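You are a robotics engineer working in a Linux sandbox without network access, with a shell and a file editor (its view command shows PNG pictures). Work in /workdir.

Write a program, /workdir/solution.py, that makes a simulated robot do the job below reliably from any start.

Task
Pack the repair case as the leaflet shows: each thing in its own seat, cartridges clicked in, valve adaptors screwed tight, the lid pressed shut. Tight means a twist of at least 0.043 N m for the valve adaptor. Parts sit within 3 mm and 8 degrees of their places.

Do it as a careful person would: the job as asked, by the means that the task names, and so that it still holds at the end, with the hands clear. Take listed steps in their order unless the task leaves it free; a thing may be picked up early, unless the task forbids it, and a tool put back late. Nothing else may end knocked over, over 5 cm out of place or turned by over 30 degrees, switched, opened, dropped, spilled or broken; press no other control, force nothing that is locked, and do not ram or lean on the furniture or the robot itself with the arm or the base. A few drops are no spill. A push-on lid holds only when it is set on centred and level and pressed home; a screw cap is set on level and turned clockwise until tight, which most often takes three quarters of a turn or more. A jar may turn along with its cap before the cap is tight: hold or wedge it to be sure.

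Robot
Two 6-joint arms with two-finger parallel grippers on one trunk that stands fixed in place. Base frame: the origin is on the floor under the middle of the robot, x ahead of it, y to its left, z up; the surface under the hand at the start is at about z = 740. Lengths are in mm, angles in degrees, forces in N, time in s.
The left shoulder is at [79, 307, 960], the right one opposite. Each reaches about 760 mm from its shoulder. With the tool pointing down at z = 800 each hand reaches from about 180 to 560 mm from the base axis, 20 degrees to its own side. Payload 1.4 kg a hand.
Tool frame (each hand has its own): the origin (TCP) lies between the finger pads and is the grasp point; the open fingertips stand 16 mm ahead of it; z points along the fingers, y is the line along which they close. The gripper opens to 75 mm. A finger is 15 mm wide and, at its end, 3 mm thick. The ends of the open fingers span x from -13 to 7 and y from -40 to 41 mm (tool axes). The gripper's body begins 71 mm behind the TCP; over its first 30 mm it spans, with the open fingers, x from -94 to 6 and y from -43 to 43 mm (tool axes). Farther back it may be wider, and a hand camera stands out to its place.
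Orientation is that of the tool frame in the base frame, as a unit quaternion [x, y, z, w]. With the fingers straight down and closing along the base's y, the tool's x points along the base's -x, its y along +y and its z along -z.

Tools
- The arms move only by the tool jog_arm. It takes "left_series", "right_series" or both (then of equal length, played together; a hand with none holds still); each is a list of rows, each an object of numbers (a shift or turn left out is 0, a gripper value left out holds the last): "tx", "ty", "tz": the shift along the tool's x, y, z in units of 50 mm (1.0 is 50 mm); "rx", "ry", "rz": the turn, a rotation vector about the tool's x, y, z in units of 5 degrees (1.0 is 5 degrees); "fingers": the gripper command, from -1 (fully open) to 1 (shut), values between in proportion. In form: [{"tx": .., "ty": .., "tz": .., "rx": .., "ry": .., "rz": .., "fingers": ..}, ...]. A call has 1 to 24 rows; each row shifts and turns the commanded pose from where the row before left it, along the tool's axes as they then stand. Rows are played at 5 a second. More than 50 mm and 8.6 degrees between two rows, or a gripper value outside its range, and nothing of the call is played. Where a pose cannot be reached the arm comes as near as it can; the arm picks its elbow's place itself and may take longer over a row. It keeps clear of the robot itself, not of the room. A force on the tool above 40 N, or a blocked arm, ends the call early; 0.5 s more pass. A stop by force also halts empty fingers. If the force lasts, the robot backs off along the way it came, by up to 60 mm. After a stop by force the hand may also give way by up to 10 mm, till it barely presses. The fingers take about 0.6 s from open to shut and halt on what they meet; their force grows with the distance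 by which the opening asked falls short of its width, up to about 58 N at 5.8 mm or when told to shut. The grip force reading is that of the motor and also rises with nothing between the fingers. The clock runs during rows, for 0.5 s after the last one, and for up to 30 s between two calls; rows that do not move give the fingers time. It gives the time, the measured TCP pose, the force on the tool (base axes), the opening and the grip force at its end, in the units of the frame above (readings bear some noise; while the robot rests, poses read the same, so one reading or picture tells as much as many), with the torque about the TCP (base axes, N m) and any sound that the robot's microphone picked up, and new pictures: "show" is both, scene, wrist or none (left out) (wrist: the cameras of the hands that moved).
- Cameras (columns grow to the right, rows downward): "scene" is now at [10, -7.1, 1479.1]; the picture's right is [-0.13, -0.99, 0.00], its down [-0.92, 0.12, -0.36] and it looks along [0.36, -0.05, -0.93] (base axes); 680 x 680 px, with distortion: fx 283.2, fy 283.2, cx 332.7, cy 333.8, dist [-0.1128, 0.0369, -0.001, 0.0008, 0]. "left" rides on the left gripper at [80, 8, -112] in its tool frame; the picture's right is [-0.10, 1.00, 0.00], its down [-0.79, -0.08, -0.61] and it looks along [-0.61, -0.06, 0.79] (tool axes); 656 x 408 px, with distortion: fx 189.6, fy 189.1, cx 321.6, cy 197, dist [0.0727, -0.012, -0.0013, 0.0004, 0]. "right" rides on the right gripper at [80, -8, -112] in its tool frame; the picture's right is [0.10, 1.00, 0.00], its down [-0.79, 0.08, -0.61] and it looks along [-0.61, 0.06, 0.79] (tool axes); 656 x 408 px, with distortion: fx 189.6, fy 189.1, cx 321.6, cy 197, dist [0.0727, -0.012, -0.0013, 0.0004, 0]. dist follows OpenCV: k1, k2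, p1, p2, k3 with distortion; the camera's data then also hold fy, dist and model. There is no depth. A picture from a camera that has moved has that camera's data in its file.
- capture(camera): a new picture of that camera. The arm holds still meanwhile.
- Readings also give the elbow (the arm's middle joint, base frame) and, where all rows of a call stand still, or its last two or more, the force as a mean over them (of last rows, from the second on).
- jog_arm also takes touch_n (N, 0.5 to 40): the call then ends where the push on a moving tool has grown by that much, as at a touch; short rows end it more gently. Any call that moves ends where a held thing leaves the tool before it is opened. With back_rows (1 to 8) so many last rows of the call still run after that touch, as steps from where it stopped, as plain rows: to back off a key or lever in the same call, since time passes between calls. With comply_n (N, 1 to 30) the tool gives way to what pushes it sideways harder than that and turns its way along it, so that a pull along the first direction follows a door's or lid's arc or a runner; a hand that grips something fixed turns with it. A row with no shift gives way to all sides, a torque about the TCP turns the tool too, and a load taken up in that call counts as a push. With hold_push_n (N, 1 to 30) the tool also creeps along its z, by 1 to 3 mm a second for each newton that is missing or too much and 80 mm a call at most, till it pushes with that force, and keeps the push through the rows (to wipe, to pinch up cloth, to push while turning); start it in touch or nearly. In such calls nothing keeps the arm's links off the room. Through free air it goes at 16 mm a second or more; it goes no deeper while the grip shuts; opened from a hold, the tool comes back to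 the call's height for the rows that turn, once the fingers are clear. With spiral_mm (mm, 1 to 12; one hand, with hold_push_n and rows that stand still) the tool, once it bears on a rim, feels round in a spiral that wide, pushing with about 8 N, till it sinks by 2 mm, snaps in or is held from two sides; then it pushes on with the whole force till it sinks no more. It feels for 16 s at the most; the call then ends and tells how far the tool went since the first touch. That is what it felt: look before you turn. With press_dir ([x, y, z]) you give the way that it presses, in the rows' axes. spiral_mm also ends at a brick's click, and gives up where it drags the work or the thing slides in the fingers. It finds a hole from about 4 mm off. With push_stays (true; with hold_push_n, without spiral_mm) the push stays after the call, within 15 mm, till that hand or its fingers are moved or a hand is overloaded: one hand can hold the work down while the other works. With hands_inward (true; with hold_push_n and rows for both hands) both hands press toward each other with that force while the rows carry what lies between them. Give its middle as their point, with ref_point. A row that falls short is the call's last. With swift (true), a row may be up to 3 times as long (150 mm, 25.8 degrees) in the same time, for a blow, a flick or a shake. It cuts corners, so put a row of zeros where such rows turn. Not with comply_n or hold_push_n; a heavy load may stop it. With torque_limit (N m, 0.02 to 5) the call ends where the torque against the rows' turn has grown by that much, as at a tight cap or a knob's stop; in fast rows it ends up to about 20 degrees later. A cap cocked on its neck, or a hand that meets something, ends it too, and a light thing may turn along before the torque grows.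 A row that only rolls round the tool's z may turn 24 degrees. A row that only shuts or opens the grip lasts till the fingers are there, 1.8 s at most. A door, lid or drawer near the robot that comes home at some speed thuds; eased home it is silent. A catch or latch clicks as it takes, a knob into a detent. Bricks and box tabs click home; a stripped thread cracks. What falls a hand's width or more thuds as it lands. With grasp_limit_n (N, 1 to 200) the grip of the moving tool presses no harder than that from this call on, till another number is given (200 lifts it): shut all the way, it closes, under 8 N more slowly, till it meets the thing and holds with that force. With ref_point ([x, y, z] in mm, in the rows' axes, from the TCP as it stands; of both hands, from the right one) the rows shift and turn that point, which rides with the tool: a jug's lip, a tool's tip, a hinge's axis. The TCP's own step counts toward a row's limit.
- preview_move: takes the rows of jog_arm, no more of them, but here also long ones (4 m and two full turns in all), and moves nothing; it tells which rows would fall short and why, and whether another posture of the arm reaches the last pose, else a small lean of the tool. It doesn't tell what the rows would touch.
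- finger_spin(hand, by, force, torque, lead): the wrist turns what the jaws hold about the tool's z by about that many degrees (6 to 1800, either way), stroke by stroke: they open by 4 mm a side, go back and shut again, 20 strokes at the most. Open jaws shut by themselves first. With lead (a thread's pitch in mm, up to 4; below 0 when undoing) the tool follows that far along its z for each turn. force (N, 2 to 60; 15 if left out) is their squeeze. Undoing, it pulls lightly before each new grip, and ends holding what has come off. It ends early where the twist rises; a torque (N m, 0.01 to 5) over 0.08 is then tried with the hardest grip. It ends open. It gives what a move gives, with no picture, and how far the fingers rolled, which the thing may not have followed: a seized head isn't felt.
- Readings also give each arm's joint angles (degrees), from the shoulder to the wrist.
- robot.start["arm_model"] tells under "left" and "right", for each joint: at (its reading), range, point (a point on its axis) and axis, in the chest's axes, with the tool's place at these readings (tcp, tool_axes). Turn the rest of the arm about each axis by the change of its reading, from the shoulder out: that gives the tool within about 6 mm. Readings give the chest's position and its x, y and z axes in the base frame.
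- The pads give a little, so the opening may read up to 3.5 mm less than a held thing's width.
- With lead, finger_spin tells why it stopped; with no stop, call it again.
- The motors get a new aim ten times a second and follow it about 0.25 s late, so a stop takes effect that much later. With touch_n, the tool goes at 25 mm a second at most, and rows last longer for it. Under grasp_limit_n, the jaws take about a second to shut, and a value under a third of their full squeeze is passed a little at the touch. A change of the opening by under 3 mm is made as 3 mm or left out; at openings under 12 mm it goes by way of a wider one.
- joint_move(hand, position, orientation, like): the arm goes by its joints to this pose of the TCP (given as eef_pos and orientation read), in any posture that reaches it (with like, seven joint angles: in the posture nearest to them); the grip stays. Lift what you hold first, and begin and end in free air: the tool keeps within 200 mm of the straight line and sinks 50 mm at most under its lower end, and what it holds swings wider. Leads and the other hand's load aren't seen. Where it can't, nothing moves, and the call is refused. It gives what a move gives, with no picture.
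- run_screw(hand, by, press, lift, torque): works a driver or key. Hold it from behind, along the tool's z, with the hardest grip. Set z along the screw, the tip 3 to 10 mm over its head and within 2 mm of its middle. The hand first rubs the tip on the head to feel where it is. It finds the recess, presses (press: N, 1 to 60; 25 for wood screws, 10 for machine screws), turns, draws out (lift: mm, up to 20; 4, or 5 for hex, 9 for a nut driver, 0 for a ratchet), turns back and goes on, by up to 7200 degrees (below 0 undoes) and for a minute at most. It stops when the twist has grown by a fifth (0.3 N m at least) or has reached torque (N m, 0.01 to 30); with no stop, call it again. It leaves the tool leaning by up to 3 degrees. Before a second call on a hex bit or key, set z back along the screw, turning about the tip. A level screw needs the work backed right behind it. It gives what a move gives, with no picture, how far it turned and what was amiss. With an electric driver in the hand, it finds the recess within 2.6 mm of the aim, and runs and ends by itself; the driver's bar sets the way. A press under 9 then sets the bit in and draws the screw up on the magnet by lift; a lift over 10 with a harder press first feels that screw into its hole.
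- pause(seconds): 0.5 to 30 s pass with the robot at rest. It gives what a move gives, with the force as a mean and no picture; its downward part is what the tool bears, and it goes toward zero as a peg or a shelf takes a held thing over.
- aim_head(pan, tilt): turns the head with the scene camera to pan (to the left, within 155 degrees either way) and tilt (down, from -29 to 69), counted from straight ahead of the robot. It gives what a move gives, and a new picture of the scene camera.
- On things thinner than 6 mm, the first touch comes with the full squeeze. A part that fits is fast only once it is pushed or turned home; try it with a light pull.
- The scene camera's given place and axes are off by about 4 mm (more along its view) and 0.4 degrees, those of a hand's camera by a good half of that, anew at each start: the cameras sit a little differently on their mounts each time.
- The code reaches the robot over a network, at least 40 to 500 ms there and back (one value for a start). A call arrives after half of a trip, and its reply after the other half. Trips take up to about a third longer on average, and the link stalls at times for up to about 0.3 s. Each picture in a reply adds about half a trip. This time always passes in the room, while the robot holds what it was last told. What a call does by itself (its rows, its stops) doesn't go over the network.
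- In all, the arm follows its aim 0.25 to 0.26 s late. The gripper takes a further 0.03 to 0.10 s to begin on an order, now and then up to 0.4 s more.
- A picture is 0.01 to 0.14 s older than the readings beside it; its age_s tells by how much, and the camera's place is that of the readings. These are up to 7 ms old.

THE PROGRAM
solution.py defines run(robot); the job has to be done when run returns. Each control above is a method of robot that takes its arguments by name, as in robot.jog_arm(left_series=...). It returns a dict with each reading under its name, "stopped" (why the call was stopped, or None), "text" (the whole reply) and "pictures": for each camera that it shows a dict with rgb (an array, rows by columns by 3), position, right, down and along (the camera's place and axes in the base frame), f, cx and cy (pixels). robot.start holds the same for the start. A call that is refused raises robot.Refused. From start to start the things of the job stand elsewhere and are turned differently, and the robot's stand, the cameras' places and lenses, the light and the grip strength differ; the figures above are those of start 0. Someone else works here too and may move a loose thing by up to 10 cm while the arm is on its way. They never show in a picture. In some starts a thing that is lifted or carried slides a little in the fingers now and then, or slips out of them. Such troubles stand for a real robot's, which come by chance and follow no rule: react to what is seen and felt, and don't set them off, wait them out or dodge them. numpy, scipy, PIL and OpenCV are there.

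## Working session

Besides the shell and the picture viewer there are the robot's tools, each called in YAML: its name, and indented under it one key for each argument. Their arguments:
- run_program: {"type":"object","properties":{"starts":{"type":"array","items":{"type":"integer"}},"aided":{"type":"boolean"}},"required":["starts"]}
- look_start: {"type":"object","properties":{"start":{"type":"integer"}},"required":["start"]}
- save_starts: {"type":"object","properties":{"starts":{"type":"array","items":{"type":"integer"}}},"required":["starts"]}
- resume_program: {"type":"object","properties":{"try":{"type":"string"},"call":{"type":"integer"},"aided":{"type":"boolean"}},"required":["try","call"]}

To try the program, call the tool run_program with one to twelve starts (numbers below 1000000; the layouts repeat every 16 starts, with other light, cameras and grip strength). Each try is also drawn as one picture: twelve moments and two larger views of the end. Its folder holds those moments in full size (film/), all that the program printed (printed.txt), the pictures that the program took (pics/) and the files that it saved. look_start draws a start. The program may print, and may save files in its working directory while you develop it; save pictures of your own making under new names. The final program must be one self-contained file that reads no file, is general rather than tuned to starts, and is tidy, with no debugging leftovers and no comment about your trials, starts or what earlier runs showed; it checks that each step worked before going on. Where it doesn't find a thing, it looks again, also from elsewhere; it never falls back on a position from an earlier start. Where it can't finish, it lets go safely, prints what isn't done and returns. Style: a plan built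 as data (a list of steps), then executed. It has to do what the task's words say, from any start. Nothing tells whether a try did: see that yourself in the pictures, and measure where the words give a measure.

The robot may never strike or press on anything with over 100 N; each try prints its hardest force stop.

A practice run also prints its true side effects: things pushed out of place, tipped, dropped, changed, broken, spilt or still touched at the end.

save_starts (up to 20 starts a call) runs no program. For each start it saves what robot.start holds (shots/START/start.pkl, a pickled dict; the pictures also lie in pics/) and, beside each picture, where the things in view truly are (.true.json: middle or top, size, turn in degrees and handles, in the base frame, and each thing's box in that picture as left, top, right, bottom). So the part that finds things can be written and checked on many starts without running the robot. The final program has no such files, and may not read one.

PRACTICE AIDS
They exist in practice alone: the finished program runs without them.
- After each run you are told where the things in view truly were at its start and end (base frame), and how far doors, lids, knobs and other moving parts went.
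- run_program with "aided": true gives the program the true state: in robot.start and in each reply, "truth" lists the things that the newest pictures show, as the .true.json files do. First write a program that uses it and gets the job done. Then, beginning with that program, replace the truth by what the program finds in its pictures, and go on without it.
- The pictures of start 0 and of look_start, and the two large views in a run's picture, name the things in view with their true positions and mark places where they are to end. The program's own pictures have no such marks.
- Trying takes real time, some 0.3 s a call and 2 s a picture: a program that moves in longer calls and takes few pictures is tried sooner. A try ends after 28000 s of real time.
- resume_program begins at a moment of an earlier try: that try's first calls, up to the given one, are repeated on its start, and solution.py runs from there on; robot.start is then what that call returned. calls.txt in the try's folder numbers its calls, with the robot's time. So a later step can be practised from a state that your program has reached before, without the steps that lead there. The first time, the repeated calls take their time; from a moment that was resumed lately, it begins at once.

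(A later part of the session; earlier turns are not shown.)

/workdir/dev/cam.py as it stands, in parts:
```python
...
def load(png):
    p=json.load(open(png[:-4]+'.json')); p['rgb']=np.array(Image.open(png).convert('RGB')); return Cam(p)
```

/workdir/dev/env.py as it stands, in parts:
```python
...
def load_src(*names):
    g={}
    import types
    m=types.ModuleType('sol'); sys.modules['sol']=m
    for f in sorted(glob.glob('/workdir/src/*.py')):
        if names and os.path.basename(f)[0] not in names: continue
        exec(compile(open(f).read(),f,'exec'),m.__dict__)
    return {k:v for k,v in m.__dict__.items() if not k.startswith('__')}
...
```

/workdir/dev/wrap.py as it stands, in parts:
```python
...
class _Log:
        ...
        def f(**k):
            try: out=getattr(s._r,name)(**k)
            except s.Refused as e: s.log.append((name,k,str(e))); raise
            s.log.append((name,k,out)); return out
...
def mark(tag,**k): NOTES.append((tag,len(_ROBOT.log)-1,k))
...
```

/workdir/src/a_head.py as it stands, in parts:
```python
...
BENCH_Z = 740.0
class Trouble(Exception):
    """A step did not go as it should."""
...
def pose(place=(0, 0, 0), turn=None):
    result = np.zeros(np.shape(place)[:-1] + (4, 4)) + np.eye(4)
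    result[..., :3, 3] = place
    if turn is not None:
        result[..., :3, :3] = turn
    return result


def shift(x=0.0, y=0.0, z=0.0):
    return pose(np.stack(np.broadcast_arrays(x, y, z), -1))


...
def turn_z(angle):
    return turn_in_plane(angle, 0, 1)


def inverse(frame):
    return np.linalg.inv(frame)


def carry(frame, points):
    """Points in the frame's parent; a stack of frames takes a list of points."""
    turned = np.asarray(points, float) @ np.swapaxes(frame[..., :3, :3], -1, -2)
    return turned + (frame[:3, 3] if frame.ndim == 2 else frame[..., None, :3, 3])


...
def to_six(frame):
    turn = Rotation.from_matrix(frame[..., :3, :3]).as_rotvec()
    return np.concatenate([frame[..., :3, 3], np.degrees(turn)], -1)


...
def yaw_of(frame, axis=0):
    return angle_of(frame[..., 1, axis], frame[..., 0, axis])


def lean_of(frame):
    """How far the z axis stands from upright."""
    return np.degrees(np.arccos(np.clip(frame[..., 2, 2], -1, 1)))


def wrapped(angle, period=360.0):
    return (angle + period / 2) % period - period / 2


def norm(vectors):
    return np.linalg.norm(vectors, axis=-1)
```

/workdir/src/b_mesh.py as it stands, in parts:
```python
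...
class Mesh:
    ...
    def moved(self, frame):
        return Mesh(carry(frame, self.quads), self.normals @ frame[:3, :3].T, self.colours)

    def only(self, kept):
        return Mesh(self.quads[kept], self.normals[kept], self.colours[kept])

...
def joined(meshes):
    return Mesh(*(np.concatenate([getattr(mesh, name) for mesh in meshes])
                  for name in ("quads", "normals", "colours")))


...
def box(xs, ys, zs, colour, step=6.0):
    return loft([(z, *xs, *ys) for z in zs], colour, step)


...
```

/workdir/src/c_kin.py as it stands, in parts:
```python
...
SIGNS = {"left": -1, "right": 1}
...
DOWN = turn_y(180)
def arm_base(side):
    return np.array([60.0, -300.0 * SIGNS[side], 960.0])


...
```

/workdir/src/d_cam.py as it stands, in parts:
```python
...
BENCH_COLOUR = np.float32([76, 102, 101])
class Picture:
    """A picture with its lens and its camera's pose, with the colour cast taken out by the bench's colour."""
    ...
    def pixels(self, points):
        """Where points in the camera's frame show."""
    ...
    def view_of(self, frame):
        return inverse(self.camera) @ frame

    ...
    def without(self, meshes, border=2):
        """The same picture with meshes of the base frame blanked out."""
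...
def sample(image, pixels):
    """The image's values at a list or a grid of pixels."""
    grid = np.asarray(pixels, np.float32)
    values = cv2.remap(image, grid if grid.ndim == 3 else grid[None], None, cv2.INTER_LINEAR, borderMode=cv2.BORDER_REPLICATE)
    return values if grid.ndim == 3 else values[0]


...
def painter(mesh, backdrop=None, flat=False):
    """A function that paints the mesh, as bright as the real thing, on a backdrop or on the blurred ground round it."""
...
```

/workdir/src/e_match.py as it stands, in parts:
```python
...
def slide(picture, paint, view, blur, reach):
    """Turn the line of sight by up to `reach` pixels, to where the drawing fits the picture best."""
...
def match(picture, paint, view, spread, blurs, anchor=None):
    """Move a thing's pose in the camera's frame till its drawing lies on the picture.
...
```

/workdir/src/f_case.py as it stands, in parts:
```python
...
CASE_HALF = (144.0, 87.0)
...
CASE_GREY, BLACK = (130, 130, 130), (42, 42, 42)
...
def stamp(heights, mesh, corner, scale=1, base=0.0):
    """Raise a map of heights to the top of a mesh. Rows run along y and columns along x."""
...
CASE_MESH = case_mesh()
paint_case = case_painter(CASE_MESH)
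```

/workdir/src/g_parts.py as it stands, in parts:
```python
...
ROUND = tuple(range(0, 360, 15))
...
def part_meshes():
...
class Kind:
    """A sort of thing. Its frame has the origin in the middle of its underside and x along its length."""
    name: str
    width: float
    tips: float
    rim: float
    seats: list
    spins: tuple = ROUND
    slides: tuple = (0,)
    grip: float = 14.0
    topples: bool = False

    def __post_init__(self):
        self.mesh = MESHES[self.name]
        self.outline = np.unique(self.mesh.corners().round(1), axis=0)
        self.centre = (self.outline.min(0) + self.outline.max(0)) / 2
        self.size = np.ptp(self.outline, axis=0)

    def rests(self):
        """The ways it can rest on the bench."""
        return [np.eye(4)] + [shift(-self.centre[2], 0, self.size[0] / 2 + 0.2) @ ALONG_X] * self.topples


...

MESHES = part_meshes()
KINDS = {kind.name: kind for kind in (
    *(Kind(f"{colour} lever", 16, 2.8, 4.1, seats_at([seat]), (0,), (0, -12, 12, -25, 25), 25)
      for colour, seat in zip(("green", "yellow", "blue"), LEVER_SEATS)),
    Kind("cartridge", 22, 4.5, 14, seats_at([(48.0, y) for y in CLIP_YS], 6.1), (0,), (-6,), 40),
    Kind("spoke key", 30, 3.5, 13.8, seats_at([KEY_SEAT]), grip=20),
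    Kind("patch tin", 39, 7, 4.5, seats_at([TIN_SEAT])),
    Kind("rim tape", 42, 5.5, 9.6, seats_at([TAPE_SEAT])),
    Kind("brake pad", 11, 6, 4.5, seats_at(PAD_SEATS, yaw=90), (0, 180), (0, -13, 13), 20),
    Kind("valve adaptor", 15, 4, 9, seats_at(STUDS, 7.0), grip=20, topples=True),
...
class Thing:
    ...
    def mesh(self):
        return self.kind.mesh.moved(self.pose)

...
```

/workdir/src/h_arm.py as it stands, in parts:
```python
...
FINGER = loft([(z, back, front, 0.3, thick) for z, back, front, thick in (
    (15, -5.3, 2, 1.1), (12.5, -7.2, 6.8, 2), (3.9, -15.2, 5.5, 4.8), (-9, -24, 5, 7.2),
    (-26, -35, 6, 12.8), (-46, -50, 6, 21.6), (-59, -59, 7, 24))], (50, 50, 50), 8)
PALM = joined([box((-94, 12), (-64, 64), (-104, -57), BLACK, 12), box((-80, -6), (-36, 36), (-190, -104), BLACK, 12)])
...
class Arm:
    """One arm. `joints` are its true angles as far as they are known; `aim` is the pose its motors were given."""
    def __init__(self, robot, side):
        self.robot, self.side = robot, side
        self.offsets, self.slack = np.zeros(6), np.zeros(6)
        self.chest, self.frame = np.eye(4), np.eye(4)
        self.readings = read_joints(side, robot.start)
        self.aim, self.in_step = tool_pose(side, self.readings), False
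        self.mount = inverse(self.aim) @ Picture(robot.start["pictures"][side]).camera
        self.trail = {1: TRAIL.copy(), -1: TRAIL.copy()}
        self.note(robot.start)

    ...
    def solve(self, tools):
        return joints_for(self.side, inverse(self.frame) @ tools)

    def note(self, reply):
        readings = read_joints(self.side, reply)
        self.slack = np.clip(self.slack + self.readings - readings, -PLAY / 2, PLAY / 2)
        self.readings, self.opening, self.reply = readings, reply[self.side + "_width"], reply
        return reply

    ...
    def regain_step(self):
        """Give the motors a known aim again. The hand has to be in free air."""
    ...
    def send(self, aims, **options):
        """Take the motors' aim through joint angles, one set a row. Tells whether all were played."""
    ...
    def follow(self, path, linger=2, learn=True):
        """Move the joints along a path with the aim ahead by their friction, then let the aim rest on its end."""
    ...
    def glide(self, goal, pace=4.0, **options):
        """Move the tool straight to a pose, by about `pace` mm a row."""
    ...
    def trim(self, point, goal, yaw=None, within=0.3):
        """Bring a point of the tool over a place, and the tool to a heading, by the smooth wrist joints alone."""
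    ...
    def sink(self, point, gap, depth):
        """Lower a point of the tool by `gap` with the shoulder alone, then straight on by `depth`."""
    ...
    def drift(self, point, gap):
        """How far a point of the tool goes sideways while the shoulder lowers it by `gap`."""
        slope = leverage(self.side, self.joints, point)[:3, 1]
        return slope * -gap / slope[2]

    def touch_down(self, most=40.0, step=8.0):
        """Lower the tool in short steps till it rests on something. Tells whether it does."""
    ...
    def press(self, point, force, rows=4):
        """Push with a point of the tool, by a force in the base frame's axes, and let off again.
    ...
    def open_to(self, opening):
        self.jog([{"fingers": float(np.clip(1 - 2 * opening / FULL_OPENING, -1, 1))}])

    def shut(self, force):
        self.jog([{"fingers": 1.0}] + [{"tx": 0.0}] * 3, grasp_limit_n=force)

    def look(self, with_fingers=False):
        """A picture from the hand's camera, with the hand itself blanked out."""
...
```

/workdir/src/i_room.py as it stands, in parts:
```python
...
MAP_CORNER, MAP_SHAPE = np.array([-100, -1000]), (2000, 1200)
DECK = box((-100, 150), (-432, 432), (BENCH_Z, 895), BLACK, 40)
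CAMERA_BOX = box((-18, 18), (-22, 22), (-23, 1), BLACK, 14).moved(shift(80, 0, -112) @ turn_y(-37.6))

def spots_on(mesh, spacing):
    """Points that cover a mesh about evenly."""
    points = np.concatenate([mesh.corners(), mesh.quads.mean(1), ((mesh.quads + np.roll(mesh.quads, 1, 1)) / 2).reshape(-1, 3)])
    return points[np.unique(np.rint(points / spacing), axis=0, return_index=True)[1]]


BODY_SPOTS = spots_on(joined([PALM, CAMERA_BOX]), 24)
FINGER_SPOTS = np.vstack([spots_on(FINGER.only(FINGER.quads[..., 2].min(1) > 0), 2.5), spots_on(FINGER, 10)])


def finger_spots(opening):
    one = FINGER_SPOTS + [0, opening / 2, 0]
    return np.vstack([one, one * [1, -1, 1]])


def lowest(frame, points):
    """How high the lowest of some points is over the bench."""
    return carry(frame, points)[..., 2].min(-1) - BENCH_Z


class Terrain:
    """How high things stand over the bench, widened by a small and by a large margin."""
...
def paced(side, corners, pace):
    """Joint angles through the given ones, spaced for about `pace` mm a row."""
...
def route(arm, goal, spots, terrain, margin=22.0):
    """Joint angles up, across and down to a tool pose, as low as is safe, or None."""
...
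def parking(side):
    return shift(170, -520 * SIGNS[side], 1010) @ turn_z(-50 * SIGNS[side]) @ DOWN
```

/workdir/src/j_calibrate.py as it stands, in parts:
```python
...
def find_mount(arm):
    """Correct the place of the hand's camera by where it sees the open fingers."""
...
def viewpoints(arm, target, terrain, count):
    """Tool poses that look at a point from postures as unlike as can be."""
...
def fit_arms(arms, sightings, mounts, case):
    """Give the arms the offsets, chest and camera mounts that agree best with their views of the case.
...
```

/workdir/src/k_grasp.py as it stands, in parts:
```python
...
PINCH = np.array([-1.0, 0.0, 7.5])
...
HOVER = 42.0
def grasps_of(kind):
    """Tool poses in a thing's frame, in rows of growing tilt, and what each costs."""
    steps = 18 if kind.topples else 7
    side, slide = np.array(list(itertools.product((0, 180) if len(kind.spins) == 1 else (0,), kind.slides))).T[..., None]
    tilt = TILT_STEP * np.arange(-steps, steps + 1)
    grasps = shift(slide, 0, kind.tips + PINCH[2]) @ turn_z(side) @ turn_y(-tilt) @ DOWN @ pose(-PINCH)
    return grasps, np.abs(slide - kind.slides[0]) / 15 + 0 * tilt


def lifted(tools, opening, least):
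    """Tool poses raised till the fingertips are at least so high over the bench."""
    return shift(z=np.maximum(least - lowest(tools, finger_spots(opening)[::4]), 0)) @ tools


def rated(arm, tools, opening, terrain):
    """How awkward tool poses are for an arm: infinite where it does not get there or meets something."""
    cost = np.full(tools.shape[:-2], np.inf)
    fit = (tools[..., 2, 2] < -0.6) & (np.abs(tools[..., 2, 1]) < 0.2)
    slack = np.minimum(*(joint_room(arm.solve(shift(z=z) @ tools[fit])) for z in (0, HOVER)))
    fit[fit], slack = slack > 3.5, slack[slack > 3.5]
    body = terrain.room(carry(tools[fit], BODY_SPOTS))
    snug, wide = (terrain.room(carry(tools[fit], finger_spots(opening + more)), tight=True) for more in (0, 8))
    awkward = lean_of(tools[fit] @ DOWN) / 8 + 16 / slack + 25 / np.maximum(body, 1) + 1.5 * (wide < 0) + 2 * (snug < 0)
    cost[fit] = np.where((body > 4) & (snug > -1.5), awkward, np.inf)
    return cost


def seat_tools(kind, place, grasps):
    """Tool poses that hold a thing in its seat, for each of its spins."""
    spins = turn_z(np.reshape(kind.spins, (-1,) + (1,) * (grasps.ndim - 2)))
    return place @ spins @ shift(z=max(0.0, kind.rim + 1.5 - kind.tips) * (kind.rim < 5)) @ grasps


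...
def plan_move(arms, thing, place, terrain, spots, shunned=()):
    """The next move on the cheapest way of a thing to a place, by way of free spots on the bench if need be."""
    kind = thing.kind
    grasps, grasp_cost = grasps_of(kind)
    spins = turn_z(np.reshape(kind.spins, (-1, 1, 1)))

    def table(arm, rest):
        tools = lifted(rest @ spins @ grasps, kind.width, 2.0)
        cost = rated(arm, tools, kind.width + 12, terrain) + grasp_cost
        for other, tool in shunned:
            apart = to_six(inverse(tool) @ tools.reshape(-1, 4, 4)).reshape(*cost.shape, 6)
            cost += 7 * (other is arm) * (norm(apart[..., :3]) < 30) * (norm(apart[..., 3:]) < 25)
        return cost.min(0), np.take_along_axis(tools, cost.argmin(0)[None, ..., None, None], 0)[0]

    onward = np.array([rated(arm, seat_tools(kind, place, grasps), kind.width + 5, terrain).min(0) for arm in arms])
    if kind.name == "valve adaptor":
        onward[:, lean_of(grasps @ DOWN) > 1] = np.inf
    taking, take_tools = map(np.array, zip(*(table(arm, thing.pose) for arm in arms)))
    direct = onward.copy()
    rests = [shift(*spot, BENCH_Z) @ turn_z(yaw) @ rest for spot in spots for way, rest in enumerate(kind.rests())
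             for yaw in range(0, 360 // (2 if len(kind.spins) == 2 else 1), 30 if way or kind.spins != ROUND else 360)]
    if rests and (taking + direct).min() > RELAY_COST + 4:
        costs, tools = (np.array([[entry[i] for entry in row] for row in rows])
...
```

```bash
cd /workdir
python3 - <<'E'
p='/workdir/src/i_room.py'; s=open(p).read()
s=s.replace('''BODY_SPOTS = spots_on(joined([PALM, CAMERA_BOX]), 24)
FINGER_SPOTS = np.vstack([spots_on(FINGER.only(FINGER.quads[..., 2].min(1) > 0), 2.5), spots_on(FINGER, 10)])
''','''BODY_SPOTS = spots_on(joined([box((-94, 8), (-48, 48), (-101, -69), BLACK, 12), box((-86, -2), (-60, 60), (-190, -101), BLACK, 12),
                              CAMERA_BOX]), 20)
FINGER_SPOTS = np.vstack([spots_on(FINGER.only(FINGER.quads[..., 2].min(1) > 0), 2.5), spots_on(FINGER, 10)]) + [0, 0, 1]
''').replace("CAMERA_BOX = box((-18, 18), (-22, 22), (-23, 1), BLACK, 14)","CAMERA_BOX = box((-15, 15), (-22, 22), (-23, 1), BLACK, 10)")
s=s.replace('''def finger_spots(opening):
    one = FINGER_SPOTS + [0, opening / 2, 0]
    return np.vstack([one, one * [1, -1, 1]])
''','''def finger_spots(opening):
    one = carry(shift(y=np.asarray(opening) / 2), FINGER_SPOTS)
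    return np.concatenate([one, one * [1, -1, 1]], -2)
''')
open(p,'w').write(s)

p='/workdir/src/g_parts.py'; s=open(p).read()
s=s.replace('''    slides: tuple = (0,)
''','''    holds: tuple = ((0, 0),)
''').replace('''    """A sort of thing. Its frame has the origin in the middle of its underside and x along its length."""''','''    """A sort of thing. Its frame has the origin in the middle of its underside and x along its length.

    The fingertips end `tips` over its underside, and it sinks by `rim` into its seat. `spins` are the turns
    that leave it the same, and `holds` the places along it, each with a turn, where the fingers may take it.
    """''')
s=s.replace('''(0,), (0, -12, 12, -25, 25), 25)''','''(0,), both_ways(0, -14, 14, -28, 28, -41), 25)''').replace("(0,), (-6,), 40)","(0,), both_ways(-6, -30, 10), 40)").replace("(0, 180), (0, -13, 13), 20)","(0, 180), ((0, 0), (-13, 0), (13, 0), (0, 90)), 20)")
s=s.replace('''MESHES = part_meshes()''','''def both_ways(*places):
    return tuple(itertools.product(places, (0, 180)))


MESHES = part_meshes()''')
s=s.replace('''    def rests(self):''','''    def width_for(self, grasp):
        """How wide it is between the fingers of tool poses in its own frame."""
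        return np.where((np.abs(grasp[..., 0, 1]) > 0.7) & (self.spins != ROUND), self.size[0], self.width)

    def rests(self):''')
open(p,'w').write(s)

p='/workdir/src/k_grasp.py'; s=open(p).read()
s=s.replace('''    side, slide = np.array(list(itertools.product((0, 180) if len(kind.spins) == 1 else (0,), kind.slides))).T[..., None]
''','''    along, side = np.array(kind.holds).T[..., None]
''').replace("shift(slide, 0, kind.tips","shift(along, 0, kind.tips").replace("np.abs(slide - kind.slides[0]) / 15 + 0 * tilt","np.abs(along - along[0]) / 12 + 2 * (side == 90) + 0 * tilt")
s=s.replace("lowest(tools, finger_spots(opening)[::4])","lowest(tools, finger_spots(opening)[::3])")
s=s.replace("    snug, wide = (terrain.room(carry(tools[fit], finger_spots(opening + more)), tight=True) for more in (0, 8))","    opening = np.broadcast_to(opening, fit.shape)[fit]\n    snug, wide = (terrain.room(carry(tools[fit], finger_spots(opening + more)), tight=True) for more in (0, 8))")
s=s.replace("    spins = turn_z(np.reshape(kind.spins, (-1, 1, 1)))\n\n","    spins, widths = turn_z(np.reshape(kind.spins, (-1, 1, 1))), kind.width_for(grasps)\n\n").replace("rated(arm, tools, kind.width + 12, terrain)","rated(arm, tools, widths + 12, terrain)").replace("grasps), kind.width + 5, terrain)","grasps), widths + 5, terrain)")
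open(p,'w').write(s)

p='/workdir/src/h_arm.py'; s=open(p).read()
s=s.replace('''        self.chest, self.frame = np.eye(4), np.eye(4)
''','''        self.chest, self.frame, self.local_frames = np.eye(4), np.eye(4), []
        self.load, self.grasp = None, None
''')
s=s.replace('''    def note(self''','''    def correct(self, change):
        """Take in that the hand, hereabouts, truly is elsewhere by a change of pose."""
        self.frame = change @ self.frame
        self.local_frames.insert(0, (self.tool[:2, 3], self.frame))

    def recall_frame(self, place):
        """Use the correction that was last made near a place, if there is one."""
        self.frame = next((frame for spot, frame in self.local_frames if norm(spot - place[:2]) < 110), self.chest)

    def note(self''')
open(p,'w').write(s)

p='/workdir/src/e_match.py'; s=open(p).read()
s+='''def measured(picture, mesh, guess, spread, blurs, axes=None, reach=0, backdrop=None):
    """The pose of a mesh that is near a guess, and how well it fits. `spread` counts along `axes`, from its middle."""
    corners = mesh.corners()
    middle = pose(carry(guess, (corners.min(0) + corners.max(0)) / 2), axes)
    paint = painter(mesh.moved(inverse(middle) @ guess), backdrop)
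    anchor = picture.view_of(middle)
    found = match(picture, paint, slide(picture, paint, anchor, blurs[0], reach) if reach else anchor, spread, blurs, anchor)
    return picture.camera @ found.view @ inverse(middle) @ guess, found.score


'''
open(p,'w').write(s)
E
cat > src/l_bench.py <<'E'
# ---------------------------------------------------------------- what is on the bench

class Bench:
    """The case, the things and the fixtures, as they were last seen."""

    def __init__(self):
        self.case, self.things = None, []
        self.fixtures = np.zeros(MAP_SHAPE, np.uint8)
        self.firm = np.zeros(MAP_SHAPE, bool)
        stamp(self.fixtures, DECK, MAP_CORNER, base=BENCH_Z)
        for side in SIGNS:
            cv2.circle(self.fixtures, (arm_base(side)[:2] - MAP_CORNER).astype(int).tolist(), 112, 255, -1)

    def move_case(self, case):
        for thing in self.things:
            if thing.seat is not None:
                thing.pose = case @ inverse(self.case) @ thing.pose
        self.case = case

    def meshes(self, *but):
        return [thing.mesh for thing in self.things if thing not in but]

    def terrain(self, *but):
        return Terrain(self.fixtures, self.meshes(*but) + ([] if self.case is None else [CASE_MESH.moved(self.case)]))

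    def free_spots(self, thing, terrain, toward, count=10):
        """Places with room to set a thing down, well within reach and spread out."""
        spots = np.mgrid[250:540:20, -560:561:20].reshape(2, -1).T
        radius = thing.kind.size.max() / 2 + 24
        blocked = ((terrain.tight > 0) | ~self.firm).astype(np.uint8)
        columns, rows = (spots - MAP_CORNER).T
        room = cv2.distanceTransform(1 - blocked, cv2.DIST_L2, 3)[rows, columns]
        reach = np.array([norm(spots - arm_base(side)[:2]) for side in SIGNS])
        cost = (norm(spots - thing.pose[:2, 3]) + norm(spots - toward[:2])) / 4 + np.abs(reach - 380).min(0) / 3
        cost = np.where(room > radius, cost - 2 * np.minimum(room - radius, 30), np.inf)
        chosen = []
        while len(chosen) < count:
            shared = np.where(reach.max(0) < 470, cost, np.inf)
            best = (shared if len(chosen) % 2 and np.isfinite(shared).any() else cost).argmin()
            if np.isinf(cost[best]):
                break
            chosen.append(spots[best])
            cost[norm(spots - spots[best]) < 70] = np.inf
        return chosen


E
cat > src/m_hands.py <<'E'
# ---------------------------------------------------------------- taking and placing

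FINE = (1.6, 1.0, 0.7)


def meeting_point(sightings, height, height_spread, size):
    """The point that agrees best with some lines of sight, each from an eye to a measured point, and with a height."""
    normal = np.diag([0, 0, height_spread ** -2])
    pull = normal @ [0, 0, height]
    for (eye, point), spread in zip(sightings[::-1], (0.4, 1.0)):
        along = np.outer(point - eye, point - eye) / norm(point - eye) ** 2
        weight = (np.eye(3) - along) / spread ** 2 + along / (220 / size) ** 2
        normal, pull = normal + weight, pull + weight @ point
    return np.linalg.solve(normal, pull)


class Hands:
    """Moves of the two arms over the bench."""

    def __init__(self, robot):
        self.robot, self.bench = robot, Bench()
        self.arms = [Arm(robot, side) for side in SIGNS]

    def travel(self, arm, goal, pace=28.0):
        """Go up, across and down to a tool pose, with the other arm out of the way."""
        for other in self.arms:
            if other is not arm and not other.parked and not np.allclose(goal, parking(arm.side)):
                self.park(other)
        if not arm.in_step:
            arm.glide(shift(z=np.clip(BENCH_Z + 110 - arm.tool[2, 3], 0, 45)) @ arm.tool, learn=False)
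            arm.regain_step()
        arm.parked = False
        arm.recall_frame(goal[:3, 3])
        spots = [BODY_SPOTS, finger_spots(arm.opening)[::4]]
        if arm.load:
            spots.append(carry(inverse(arm.grasp), spots_on(arm.load.kind.mesh, 8)))
        joints = route(arm, goal, np.vstack(spots), self.bench.terrain(arm.load))
        if joints is None:
            raise Trouble("there is no free way for the arm")
        self.check(arm, arm.follow(paced(arm.side, joints, pace)))

    def check(self, arm, played=True):
        if arm.load and arm.opening < arm.load.kind.width_for(arm.grasp) * 0.4:
            raise Trouble(f"the {arm.load.kind.name} has left the fingers")
        if not played:
            raise Trouble("the arm was stopped")

    def park(self, arm):
        if not arm.parked:
            self.travel(arm, parking(arm.side), 40)
            arm.parked = True

    def sight_case(self, arm, picture):
        """Measure the case in a hand's picture; it also shows how high and level the hand truly is."""
        bench = self.bench
        clear = picture.without(bench.meshes(), 3)
        focus = shift(*np.clip(carry(inverse(bench.case), arm.tool[:3, 3])[:2], np.negative(CASE_HALF), CASE_HALF))
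        view = picture.view_of(bench.case)
        found = match(clear, paint_case, view, [8, 8, 6, 1.5, 1.5, 3], (3.0, *FINE))
        for reach in (30, 80):
            if found.score < 0.6:
                found = match(clear, paint_case, slide(clear, paint_case, view, 4, reach), [30, 30, 10, 3, 3, 10], (6, 4, 3, 2, *FINE))
        if found.score < 0.6:
            raise Trouble("the case is not where it was")
        seen = picture.camera @ found.view
        level = shift(*(seen @ focus)[:2, 3], BENCH_Z) @ turn_z(yaw_of(seen)) @ inverse(focus)
        arm.correct(level @ inverse(seen))
        picture.camera = arm.tool @ arm.mount
        bench.move_case(level)

    def backdrop(self, picture, thing):
        """What the picture would show of the case without a thing."""
        image = picture.rgb.copy()
        drawing = paint_case(picture, picture.view_of(self.bench.case), 2)
        if drawing is not None:
            inside = drawing.cover > 0.5
            image[drawing.window][inside] = cv2.GaussianBlur(drawing.colour, (0, 0), 0.4)[inside]
            image[drawing.window][~inside] = BENCH_COLOUR
        return image

    def sight_load(self, arm, at_case=False, height_spread=0.6):
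        """Measure how the held thing sits in the fingers and, over the case, the case as well."""
        thing, picture = arm.load, arm.look()
        thing.pose = arm.tool @ inverse(arm.grasp)
        if at_case:
            self.sight_case(arm, picture)
        backdrop = self.backdrop(picture, thing) if at_case else None
        guess, across = arm.tool @ inverse(arm.grasp), turn_z(yaw_of(arm.tool, 1) - 90)[:3, :3]
        turning = 0.01 if thing.kind.spins == ROUND else 0.5
        spread = [2, 0.7, height_spread, 0.7, 2.5, turning]
        found, score = measured(picture, thing.kind.mesh, guess, spread, FINE, across, backdrop=backdrop)
        if score < 0.55:
            wide = measured(picture, thing.kind.mesh, guess, [5, 1, 5, 2, 20, turning], (3, 2.2, *FINE), across, 12, backdrop)
            found, score = max((found, score), wide, key=lambda pair: pair[1])
        mark("load", side=arm.side, kind=thing.kind.name, guess=guess, found=found, score=score, camera=picture.camera, tool=arm.tool, case=self.bench.case)
        if score < 0.35:
            raise Trouble(f"the {thing.kind.name} does not show in the fingers")
        thing.pose, arm.grasp = found, inverse(found) @ arm.tool

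    def sight_thing(self, arm, thing, reach):
        """The line of sight to a thing on the bench, whose pose is brought up to date."""
        picture = arm.look().without(self.bench.meshes(thing), 0)
        kind = thing.kind
        turning = 0.01 if kind.spins == ROUND and lean_of(thing.pose) < 45 else 12
        found, score = measured(picture, kind.mesh, thing.pose, [15, 15, 8, 0.05, 0.05, turning],
                                (2.5, *FINE) if reach else FINE, reach=reach)
        mark("thing", side=arm.side, kind=kind.name, guess=thing.pose, found=found, score=score, camera=picture.camera, tool=arm.tool)
        if score < 0.5:
            raise Trouble(f"the {kind.name} is not where it was")
        sighting = picture.camera[:3, 3], carry(found, kind.centre)
        height = thing.centre[2]
        centre = meeting_point([sighting], height, 2.5, kind.size.max())
        thing.pose = shift(*(centre - sighting[1])[:2], height - sighting[1][2]) @ found
        return sighting

    def settle(self, arm, goal, within):
        """Bring the fingertips to a pose, to within a margin of its height."""
        arm.glide(goal)
        for _ in range(5):
            high = carry(arm.tool, PINCH)[2] - carry(goal, PINCH)[2]
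            if abs(high) < within:
                break
            if high < 0:
                arm.glide(shift(z=7) @ goal, learn=False)
            arm.sink(PINCH, carry(arm.tool, PINCH)[2] - carry(goal, PINCH)[2], 0)
        arm.trim(PINCH, carry(goal, PINCH), yaw_of(goal, 1), 0.6)

    def take(self, arm, thing, tool):
        """Look at a thing, feel for the bench beside it, and close the fingers on it. Tells whether it was where it was thought."""
        kind, grasp, before = thing.kind, inverse(thing.pose) @ tool, thing.pose
        terrain, width = self.bench.terrain(thing), float(kind.width_for(grasp))
        opening = next((width + more for more in (30, 22, 16) if terrain.room(carry(tool, finger_spots(width + more + 8)), True) > 0),
                       width + 12)
        arm.open_to(opening)
        self.travel(arm, shift(z=HOVER) @ tool)
        sightings = [self.sight_thing(arm, thing, 40)]
        change = to_six(inverse(before) @ thing.pose)
        if norm(change[:3]) > 25 or norm(change[3:]) > 12:
            return False
        tool = thing.pose @ grasp
        grounded = shift(z=-lowest(tool, finger_spots(opening))) @ tool
        feel = terrain.room(carry(grounded, BODY_SPOTS)) > 3
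        self.check(arm, arm.glide(shift(z=9 if feel else 4) @ (grounded if feel else tool), 5))
        if feel:
            if not arm.touch_down():
                raise Trouble("the fingers did not find the bench")
            arm.send([arm.joints])
            rise = np.array([0, 0, -lowest(arm.tool, finger_spots(arm.opening))])
            arm.correct(pose(rise))
            sightings = [(eye + rise, point + rise) for eye, point in sightings]
            thing.pose = pose(meeting_point(sightings, thing.centre[2], 0.4, kind.size.max()) - thing.centre) @ thing.pose
            mark("touch", rise=rise[2])
        sightings.append(self.sight_thing(arm, thing, 8))
        centre = meeting_point(sightings, thing.centre[2], 0.4 if feel else 5, kind.size.max())
        arm.correct(shift(z=thing.centre[2] - centre[2]))
        thing.pose = shift(*(centre - thing.centre)[:2]) @ thing.pose
        self.settle(arm, thing.pose @ grasp, 1.2 if kind.tips < 8 else 2.5)
        arm.shut(kind.grip)
        self.hold(arm, thing, width)
        return True

    def hold(self, arm, thing, width):
        """Note that the fingers have drawn a thing to their middle, and lift it."""
        kind = thing.kind
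        mark("shut", opening=arm.opening, off=to_six(inverse(thing.pose) @ arm.tool @ pose(PINCH) @ DOWN))
        if not 0.45 * width < arm.opening < width + 3:
            arm.open_to(width + 20)
            raise Trouble(f"the fingers missed the {kind.name}")
        centre = carry(inverse(arm.tool), thing.centre)
        aside = carry(inverse(arm.tool), carry(thing.pose, inverse(thing.pose) @ arm.tool @ [*PINCH, 1] * [1, 0, 1, 1])[:3])[1] if False else centre[1]
        turn = 0.0
        if kind.spins != ROUND or lean_of(thing.pose) > 45:
            turn = wrapped(yaw_of(arm.tool, 1) - yaw_of(thing.pose, 1), 90)
        squared = pose(thing.centre) @ turn_z(turn) @ pose(-thing.centre) @ thing.pose
        arm.load, arm.grasp = thing, inverse(squared) @ arm.tool @ shift(y=aside)
        thing.seat = None
        self.check(arm, arm.glide(shift(z=28) @ arm.tool))
        self.sight_load(arm)

    def let_go(self, arm, more=8.0):
        thing = arm.load
        thing.pose = arm.tool @ inverse(arm.grasp)
        arm.open_to(arm.opening + more)
        arm.load = None
        arm.glide(shift(z=HOVER) @ arm.tool, 2.5, learn=False)
        return thing

    def set_down(self, arm, tool, rest):
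        """Stand the held thing on the bench, from a tool pose that leaves it resting as given."""
        thing = arm.load
        held = carry(inverse(arm.grasp), thing.kind.outline)
        tool = shift(z=12 - lowest(tool, np.vstack([held, finger_spots(arm.opening)]))) @ tool
        self.travel(arm, shift(z=12) @ tool)
        self.check(arm, arm.glide(tool))
        arm.touch_down(step=7)
        self.check(arm)
        arm.send([arm.joints])
        arm.correct(shift(z=-lowest(arm.tool, np.vstack([held, finger_spots(arm.opening)]))))
        self.let_go(arm, 18)
        lying = lean_of(rest) > 45
        turn = 0.0 if thing.kind.spins == ROUND and not lying else wrapped(yaw_of(thing.pose, 2 * lying) - yaw_of(rest, 2 * lying))
        centre = carry(rest, thing.kind.centre)
        thing.pose = shift(*thing.centre[:2]) @ turn_z(turn) @ shift(*-centre[:2]) @ rest

    def insert(self, arm, seat):
        """Bring the held thing over its seat by the hand's camera and lower it in. Returns its place in the case."""
        bench, thing = self.bench, arm.load
        kind = thing.kind
        cost = rated(arm, seat_tools(kind, bench.case @ seat, arm.grasp), arm.opening + 5, bench.terrain(thing))
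        if np.isinf(cost).all():
            raise Trouble(f"the {kind.name} cannot get to its seat as it is held")
        seat = seat @ turn_z(kind.spins[cost.argmin()])
        self.travel(arm, bench.case @ seat @ shift(z=kind.rim + 20) @ arm.grasp)

        def foot():
            return inverse(arm.grasp)[:3, 3]

        def gap():
            return carry(inverse(bench.case @ seat) @ arm.tool @ inverse(arm.grasp), kind.outline)[:, 2].min() - kind.rim

        def aim_at(offset):
            target = bench.case @ seat
            point = target[:3, 3] + offset - arm.drift(foot(), max(gap(), 0) + 0.3)
            heading = None if kind.spins == ROUND else yaw_of(target @ arm.grasp, 1)
            miss = norm((carry(arm.tool, foot()) - point)[:2])
            arm.trim(foot(), point, heading, 0.25)
            return miss

        misses = 0
        for _ in range(16):
            self.sight_load(arm, at_case=True)
            off = inverse(bench.case @ seat) @ thing.pose
            offset = turn_z(yaw_of(arm.tool))[:3, :3] @ [*SEARCH[misses], 0]
            mark("over", off=to_six(off), gap=gap())
            if not 0.5 < gap() < 8 or norm(off[:2, 3]) > 6 or lean_of(off) > 3:
                self.check(arm, arm.glide(pose(-arm.drift(foot(), 3.5) * [1, 1, 0]) @ bench.case @ seat @ shift(z=kind.rim + 3.5) @ arm.grasp, 2.5))
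                aim_at(offset)
            elif aim_at(offset) < 1.0:
                self.check(arm, arm.sink(foot(), gap() + 0.3, kind.rim + 2))
                mark("sunk", gap=gap(), off=to_six(inverse(bench.case @ seat) @ arm.tool @ inverse(arm.grasp)))
                if gap() < -0.45 * min(kind.rim, kind.tips + 2):
                    return seat
                misses += 1
                if misses == len(SEARCH):
                    break
                arm.send([arm.joints])
                arm.grasp = inverse(shift(z=-np.clip(gap(), -2, 2)) @ arm.tool @ inverse(arm.grasp)) @ arm.tool
                arm.sink(foot(), -4, 0)
        raise Trouble(f"the {kind.name} does not go into its seat")


SEARCH = [(0, 0), (0, 0), (0.9, 0), (-0.9, 0), (0, 0.9), (0, -0.9), (1.8, 0), (-1.8, 0)]


E
python3 - <<'E'
p='/workdir/src/m_hands.py'; s=open(p).read()
i=s.index("        centre = carry(inverse(arm.tool), thing.centre)\n"); j=s.index("        thing.seat = None")
s=s[:i]+'''        squared, pinch = thing.pose, carry(arm.tool, PINCH)
        if kind.spins != ROUND or lean_of(thing.pose) > 45:
            squared = pose(pinch) @ turn_z(wrapped(yaw_of(arm.tool, 1) - yaw_of(thing.pose, 1), 90)) @ pose(-pinch) @ squared
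        aside = carry(inverse(arm.tool) @ squared, kind.centre)[1]
        arm.load, arm.grasp = thing, inverse(squared) @ arm.tool @ shift(y=aside)
'''+s[j:]
open(p,'w').write(s)
p='/workdir/src/h_arm.py'; s=open(p).read()
s=s.replace("self.load, self.grasp = None, None","self.load, self.grasp, self.parked = None, None, False")
open(p,'w').write(s)
E
cat > dev/y4.py <<'E'
np.set_printoptions(linewidth=200,suppress=True,precision=1)
NM={'rim tape':'rim tape','patch tin':'patch tin','round spoke key':'spoke key','brake pad':'brake pad','marking chalk':'chalk','glue pot':'glue pot','inflator head':'inflator head','lamp cell':'lamp cell','gas cartridge':'cartridge','valve adaptor':'valve adaptor'}
def aided_setup(robot):
    H=Hands(robot); B=H.bench
    for a in H.arms: H.park(a)
    r=robot.aim_head(pan=0,tilt=60); T=r['truth']; P=Picture(r['pictures']['scene'])
    B.fixtures[:,max(int(t['centre'][0]) for t in T)+100+70:]=255; B.firm[400:1500,400:700]=True
    for t in T:
        F=shift(*t['centre'][:2],740)@turn_z(t['yaw']); n=t['name']
        if 'repair' in n: B.case=F
        elif 'lever' in n:
            c=sample(P.rgb,P.pixels(P.view_of(F)[None,:3,3]))[0]; B.things.append(Thing(KINDS[('yellow','green','blue')[c.argmax()]+' lever'],F))
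        elif n in NM:
            k=KINDS[NM[n]]; B.things.append(Thing(k,F@turn_z(90*('pad' in n))@k.rests()[-1 if 'adaptor' in n else 0]))
        else: stamp(B.fixtures,box((-140,140),(-84,84),(0,62),BLACK,50).moved(F),MAP_CORNER,base=740)
    S=[]; mounts={a:a.mount for a in H.arms}; true=B.case
    for a in H.arms:
        for i,v in enumerate(viewpoints(a,B.case[:3,3],B.terrain(),6)):
            H.travel(a,v,40)
            if i==0: mounts[a]=a.mount=find_mount(a)
            P=a.look(); f=match(P,paint_case,slide(P,paint_case,P.view_of(B.case),3,45),[30,30,30,5,5,5],(4,3,2,*FINE))
            if f.score>.5: S.append((a,a.joints-a.offsets,f.view)); B.case=fit_arms(H.arms,S,mounts,true)
    return H
def run(robot):
    H=aided_setup(robot); B=H.bench; used={}
    for name in ['spoke key','patch tin','brake pad','lamp cell','inflator head','glue pot','blue lever','yellow lever','cartridge','rim tape','chalk']:
        k=KINDS[name]; t=min([t for t in B.things if t.kind is k and t.seat is None],key=lambda t:t.pose[0,3]); seat=k.seats[0]; mark('begin',kind=name)
        try:
            for it in range(4):
                ter=B.terrain(t); m=plan_move(H.arms,t,B.case@seat,ter,B.free_spots(t,ter,(B.case@seat)[:3,3]))
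                if not H.take(m.arm,t,m.take): continue
                if m.leave is not None: H.set_down(m.arm,m.leave,m.rest); continue
                s=H.insert(m.arm,seat); a=m.arm
                for F in ((10,20,30,38) if name=='cartridge' else (4,)):
                    txt=a.press(PINCH,[0,0,-F]); mark('press',F=F,z=(inverse(B.case@s)@a.tool@inverse(a.grasp))[2,3],text=[l for l in txt.split('\n') if 'sound' in l or 'click' in l])
                    if 'click' in txt: break
                H.let_go(a); t.seat=s; t.pose=B.case@s; a.look(); mark('done',side=a.side,camera=a.tool@a.mount,tool=a.tool,case=B.case,kind=name,found=t.pose,guess=t.pose,score=1); break
        except Trouble as e:
            print(name,e); mark('trouble',why=str(e))
            for a in H.arms:
                if a.load: H.let_go(a)
    for a in H.arms: H.park(a)
    robot.aim_head(pan=0,tilt=60)
E
cat > dev/show.py <<'E'
from env import *
import numpy as np
np.set_printoptions(linewidth=220,suppress=True,precision=1)
globals().update(load_src('a'))
def lines(d):
    for t,i,k in pickle.load(open(d+'/notes.pkl','rb')):
        if t in('load','thing','done'): e=k['found']@inverse(k['guess']); c=k['guess'][:3,3]; s=f"{t}{i} {k['score']:.2f} {np.r_[carry(e,c)-c,to_six(e)[3:]]}" if t!='done' else f'done{i}'
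        else: s=f"{t}{i} "+' '.join(f'{a}={np.round(b,1) if not isinstance(b,(str,list)) else b}' for a,b in k.items() if not(isinstance(b,np.ndarray) and b.ndim>1))
        yield t,' '.join(s.split())
if __name__=='__main__':
    on=len(sys.argv)<3
    for t,s in lines(sys.argv[1]):
        if t=='begin': on=len(sys.argv)<3 or any(w in s for w in sys.argv[2:])
        if on: print(('\n' if t=='begin' else '')+s,end=' | ')
E
./build.sh dev/y4.py
```

```text
1456 solution.py
```

run_program:
  starts: [0]
  aided: true

```text
start 0: the program ran to its end; ended at 1877 s after 916 calls; force stops 0; side effects: none; picture: runs/015_start0/film.png
truly, at the start (base frame, mm): repair case middle [453.0, -204.0, 751.0], turned -90.0 degrees; tyre lever middle [526.0, 114.0, 746.0], turned 87.0 degrees; tyre lever middle [338.0, 217.0, 746.0], turned 47.0 degrees; tyre lever middle [638.0, 188.0, 746.0], turned -160.0 degrees; rim tape middle [595.0, 21.0, 748.0], turned -33.0 degrees; patch tin middle [436.0, 14.0, 749.0], turned -72.0 degrees; round spoke key middle [589.0, 93.0, 746.0], turned 84.0 degrees; brake pad middle [421.0, 160.0, 747.0], turned -96.0 degrees; brake pad middle [354.0, 31.0, 747.0], turned 178.0 degrees; glue pot middle [307.0, -202.0, 755.0], turned -69.0 degrees; marking chalk middle [517.0, 265.0, 755.0], turned -29.0 degrees; inflator head middle [311.0, -53.0, 755.0], turned 30.0 degrees; lamp cell middle [610.0, -92.0, 755.0], turned -157.0 degrees; lamp cell middle [301.0, -1.0, 755.0], turned -160.0 degrees; gas cartridge middle [371.0, -470.0, 751.0], turned 134.0 degrees; gas cartridge middle [411.0, -623.0, 751.0], turned -11.0 degrees
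truly, at the end (base frame, mm): repair case middle [452.0, -202.0, 751.0], turned -90.0 degrees; tyre lever middle [387.0, 55.0, 746.0], turned -55.0 degrees; tyre lever middle [483.0, -132.0, 757.0], turned -87.0 degrees; tyre lever middle [638.0, 188.0, 746.0], turned -160.0 degrees; rim tape middle [388.0, -83.0, 761.0], turned -45.0 degrees; patch tin middle [402.0, -150.0, 755.0], turned 90.0 degrees; round spoke key middle [397.0, -224.0, 756.0], turned -45.0 degrees; brake pad middle [421.0, 160.0, 747.0], turned -96.0 degrees; brake pad middle [418.0, -253.0, 756.0], turned -68.0 degrees; glue pot middle [393.0, -296.0, 761.0], turned 136.0 degrees; marking chalk middle [347.0, -1.0, 755.0], turned -60.0 degrees; inflator head middle [444.0, -323.0, 756.0], turned -43.0 degrees; lamp cell middle [610.0, -92.0, 755.0], turned -157.0 degrees; lamp cell middle [500.0, -338.0, 752.0], turned -90.0 degrees; gas cartridge middle [509.0, -245.0, 759.0], turned -90.0 degrees; gas cartridge middle [411.0, -623.0, 751.0], turned -11.0 degrees
spoke key the case is not where it was
brake pad the brake pad does not go into its seat
lamp cell the lamp cell does not go into its seat
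inflator head the inflator head does not go into its seat
blue lever the blue lever cannot get to its seat as it is held
yellow lever the yellow lever does not go into its seat
cartridge the cartridge does not go into its seat
rim tape the case is not where it was
chalk the chalk does not show in the fingers
real 2378 cpu 58
```

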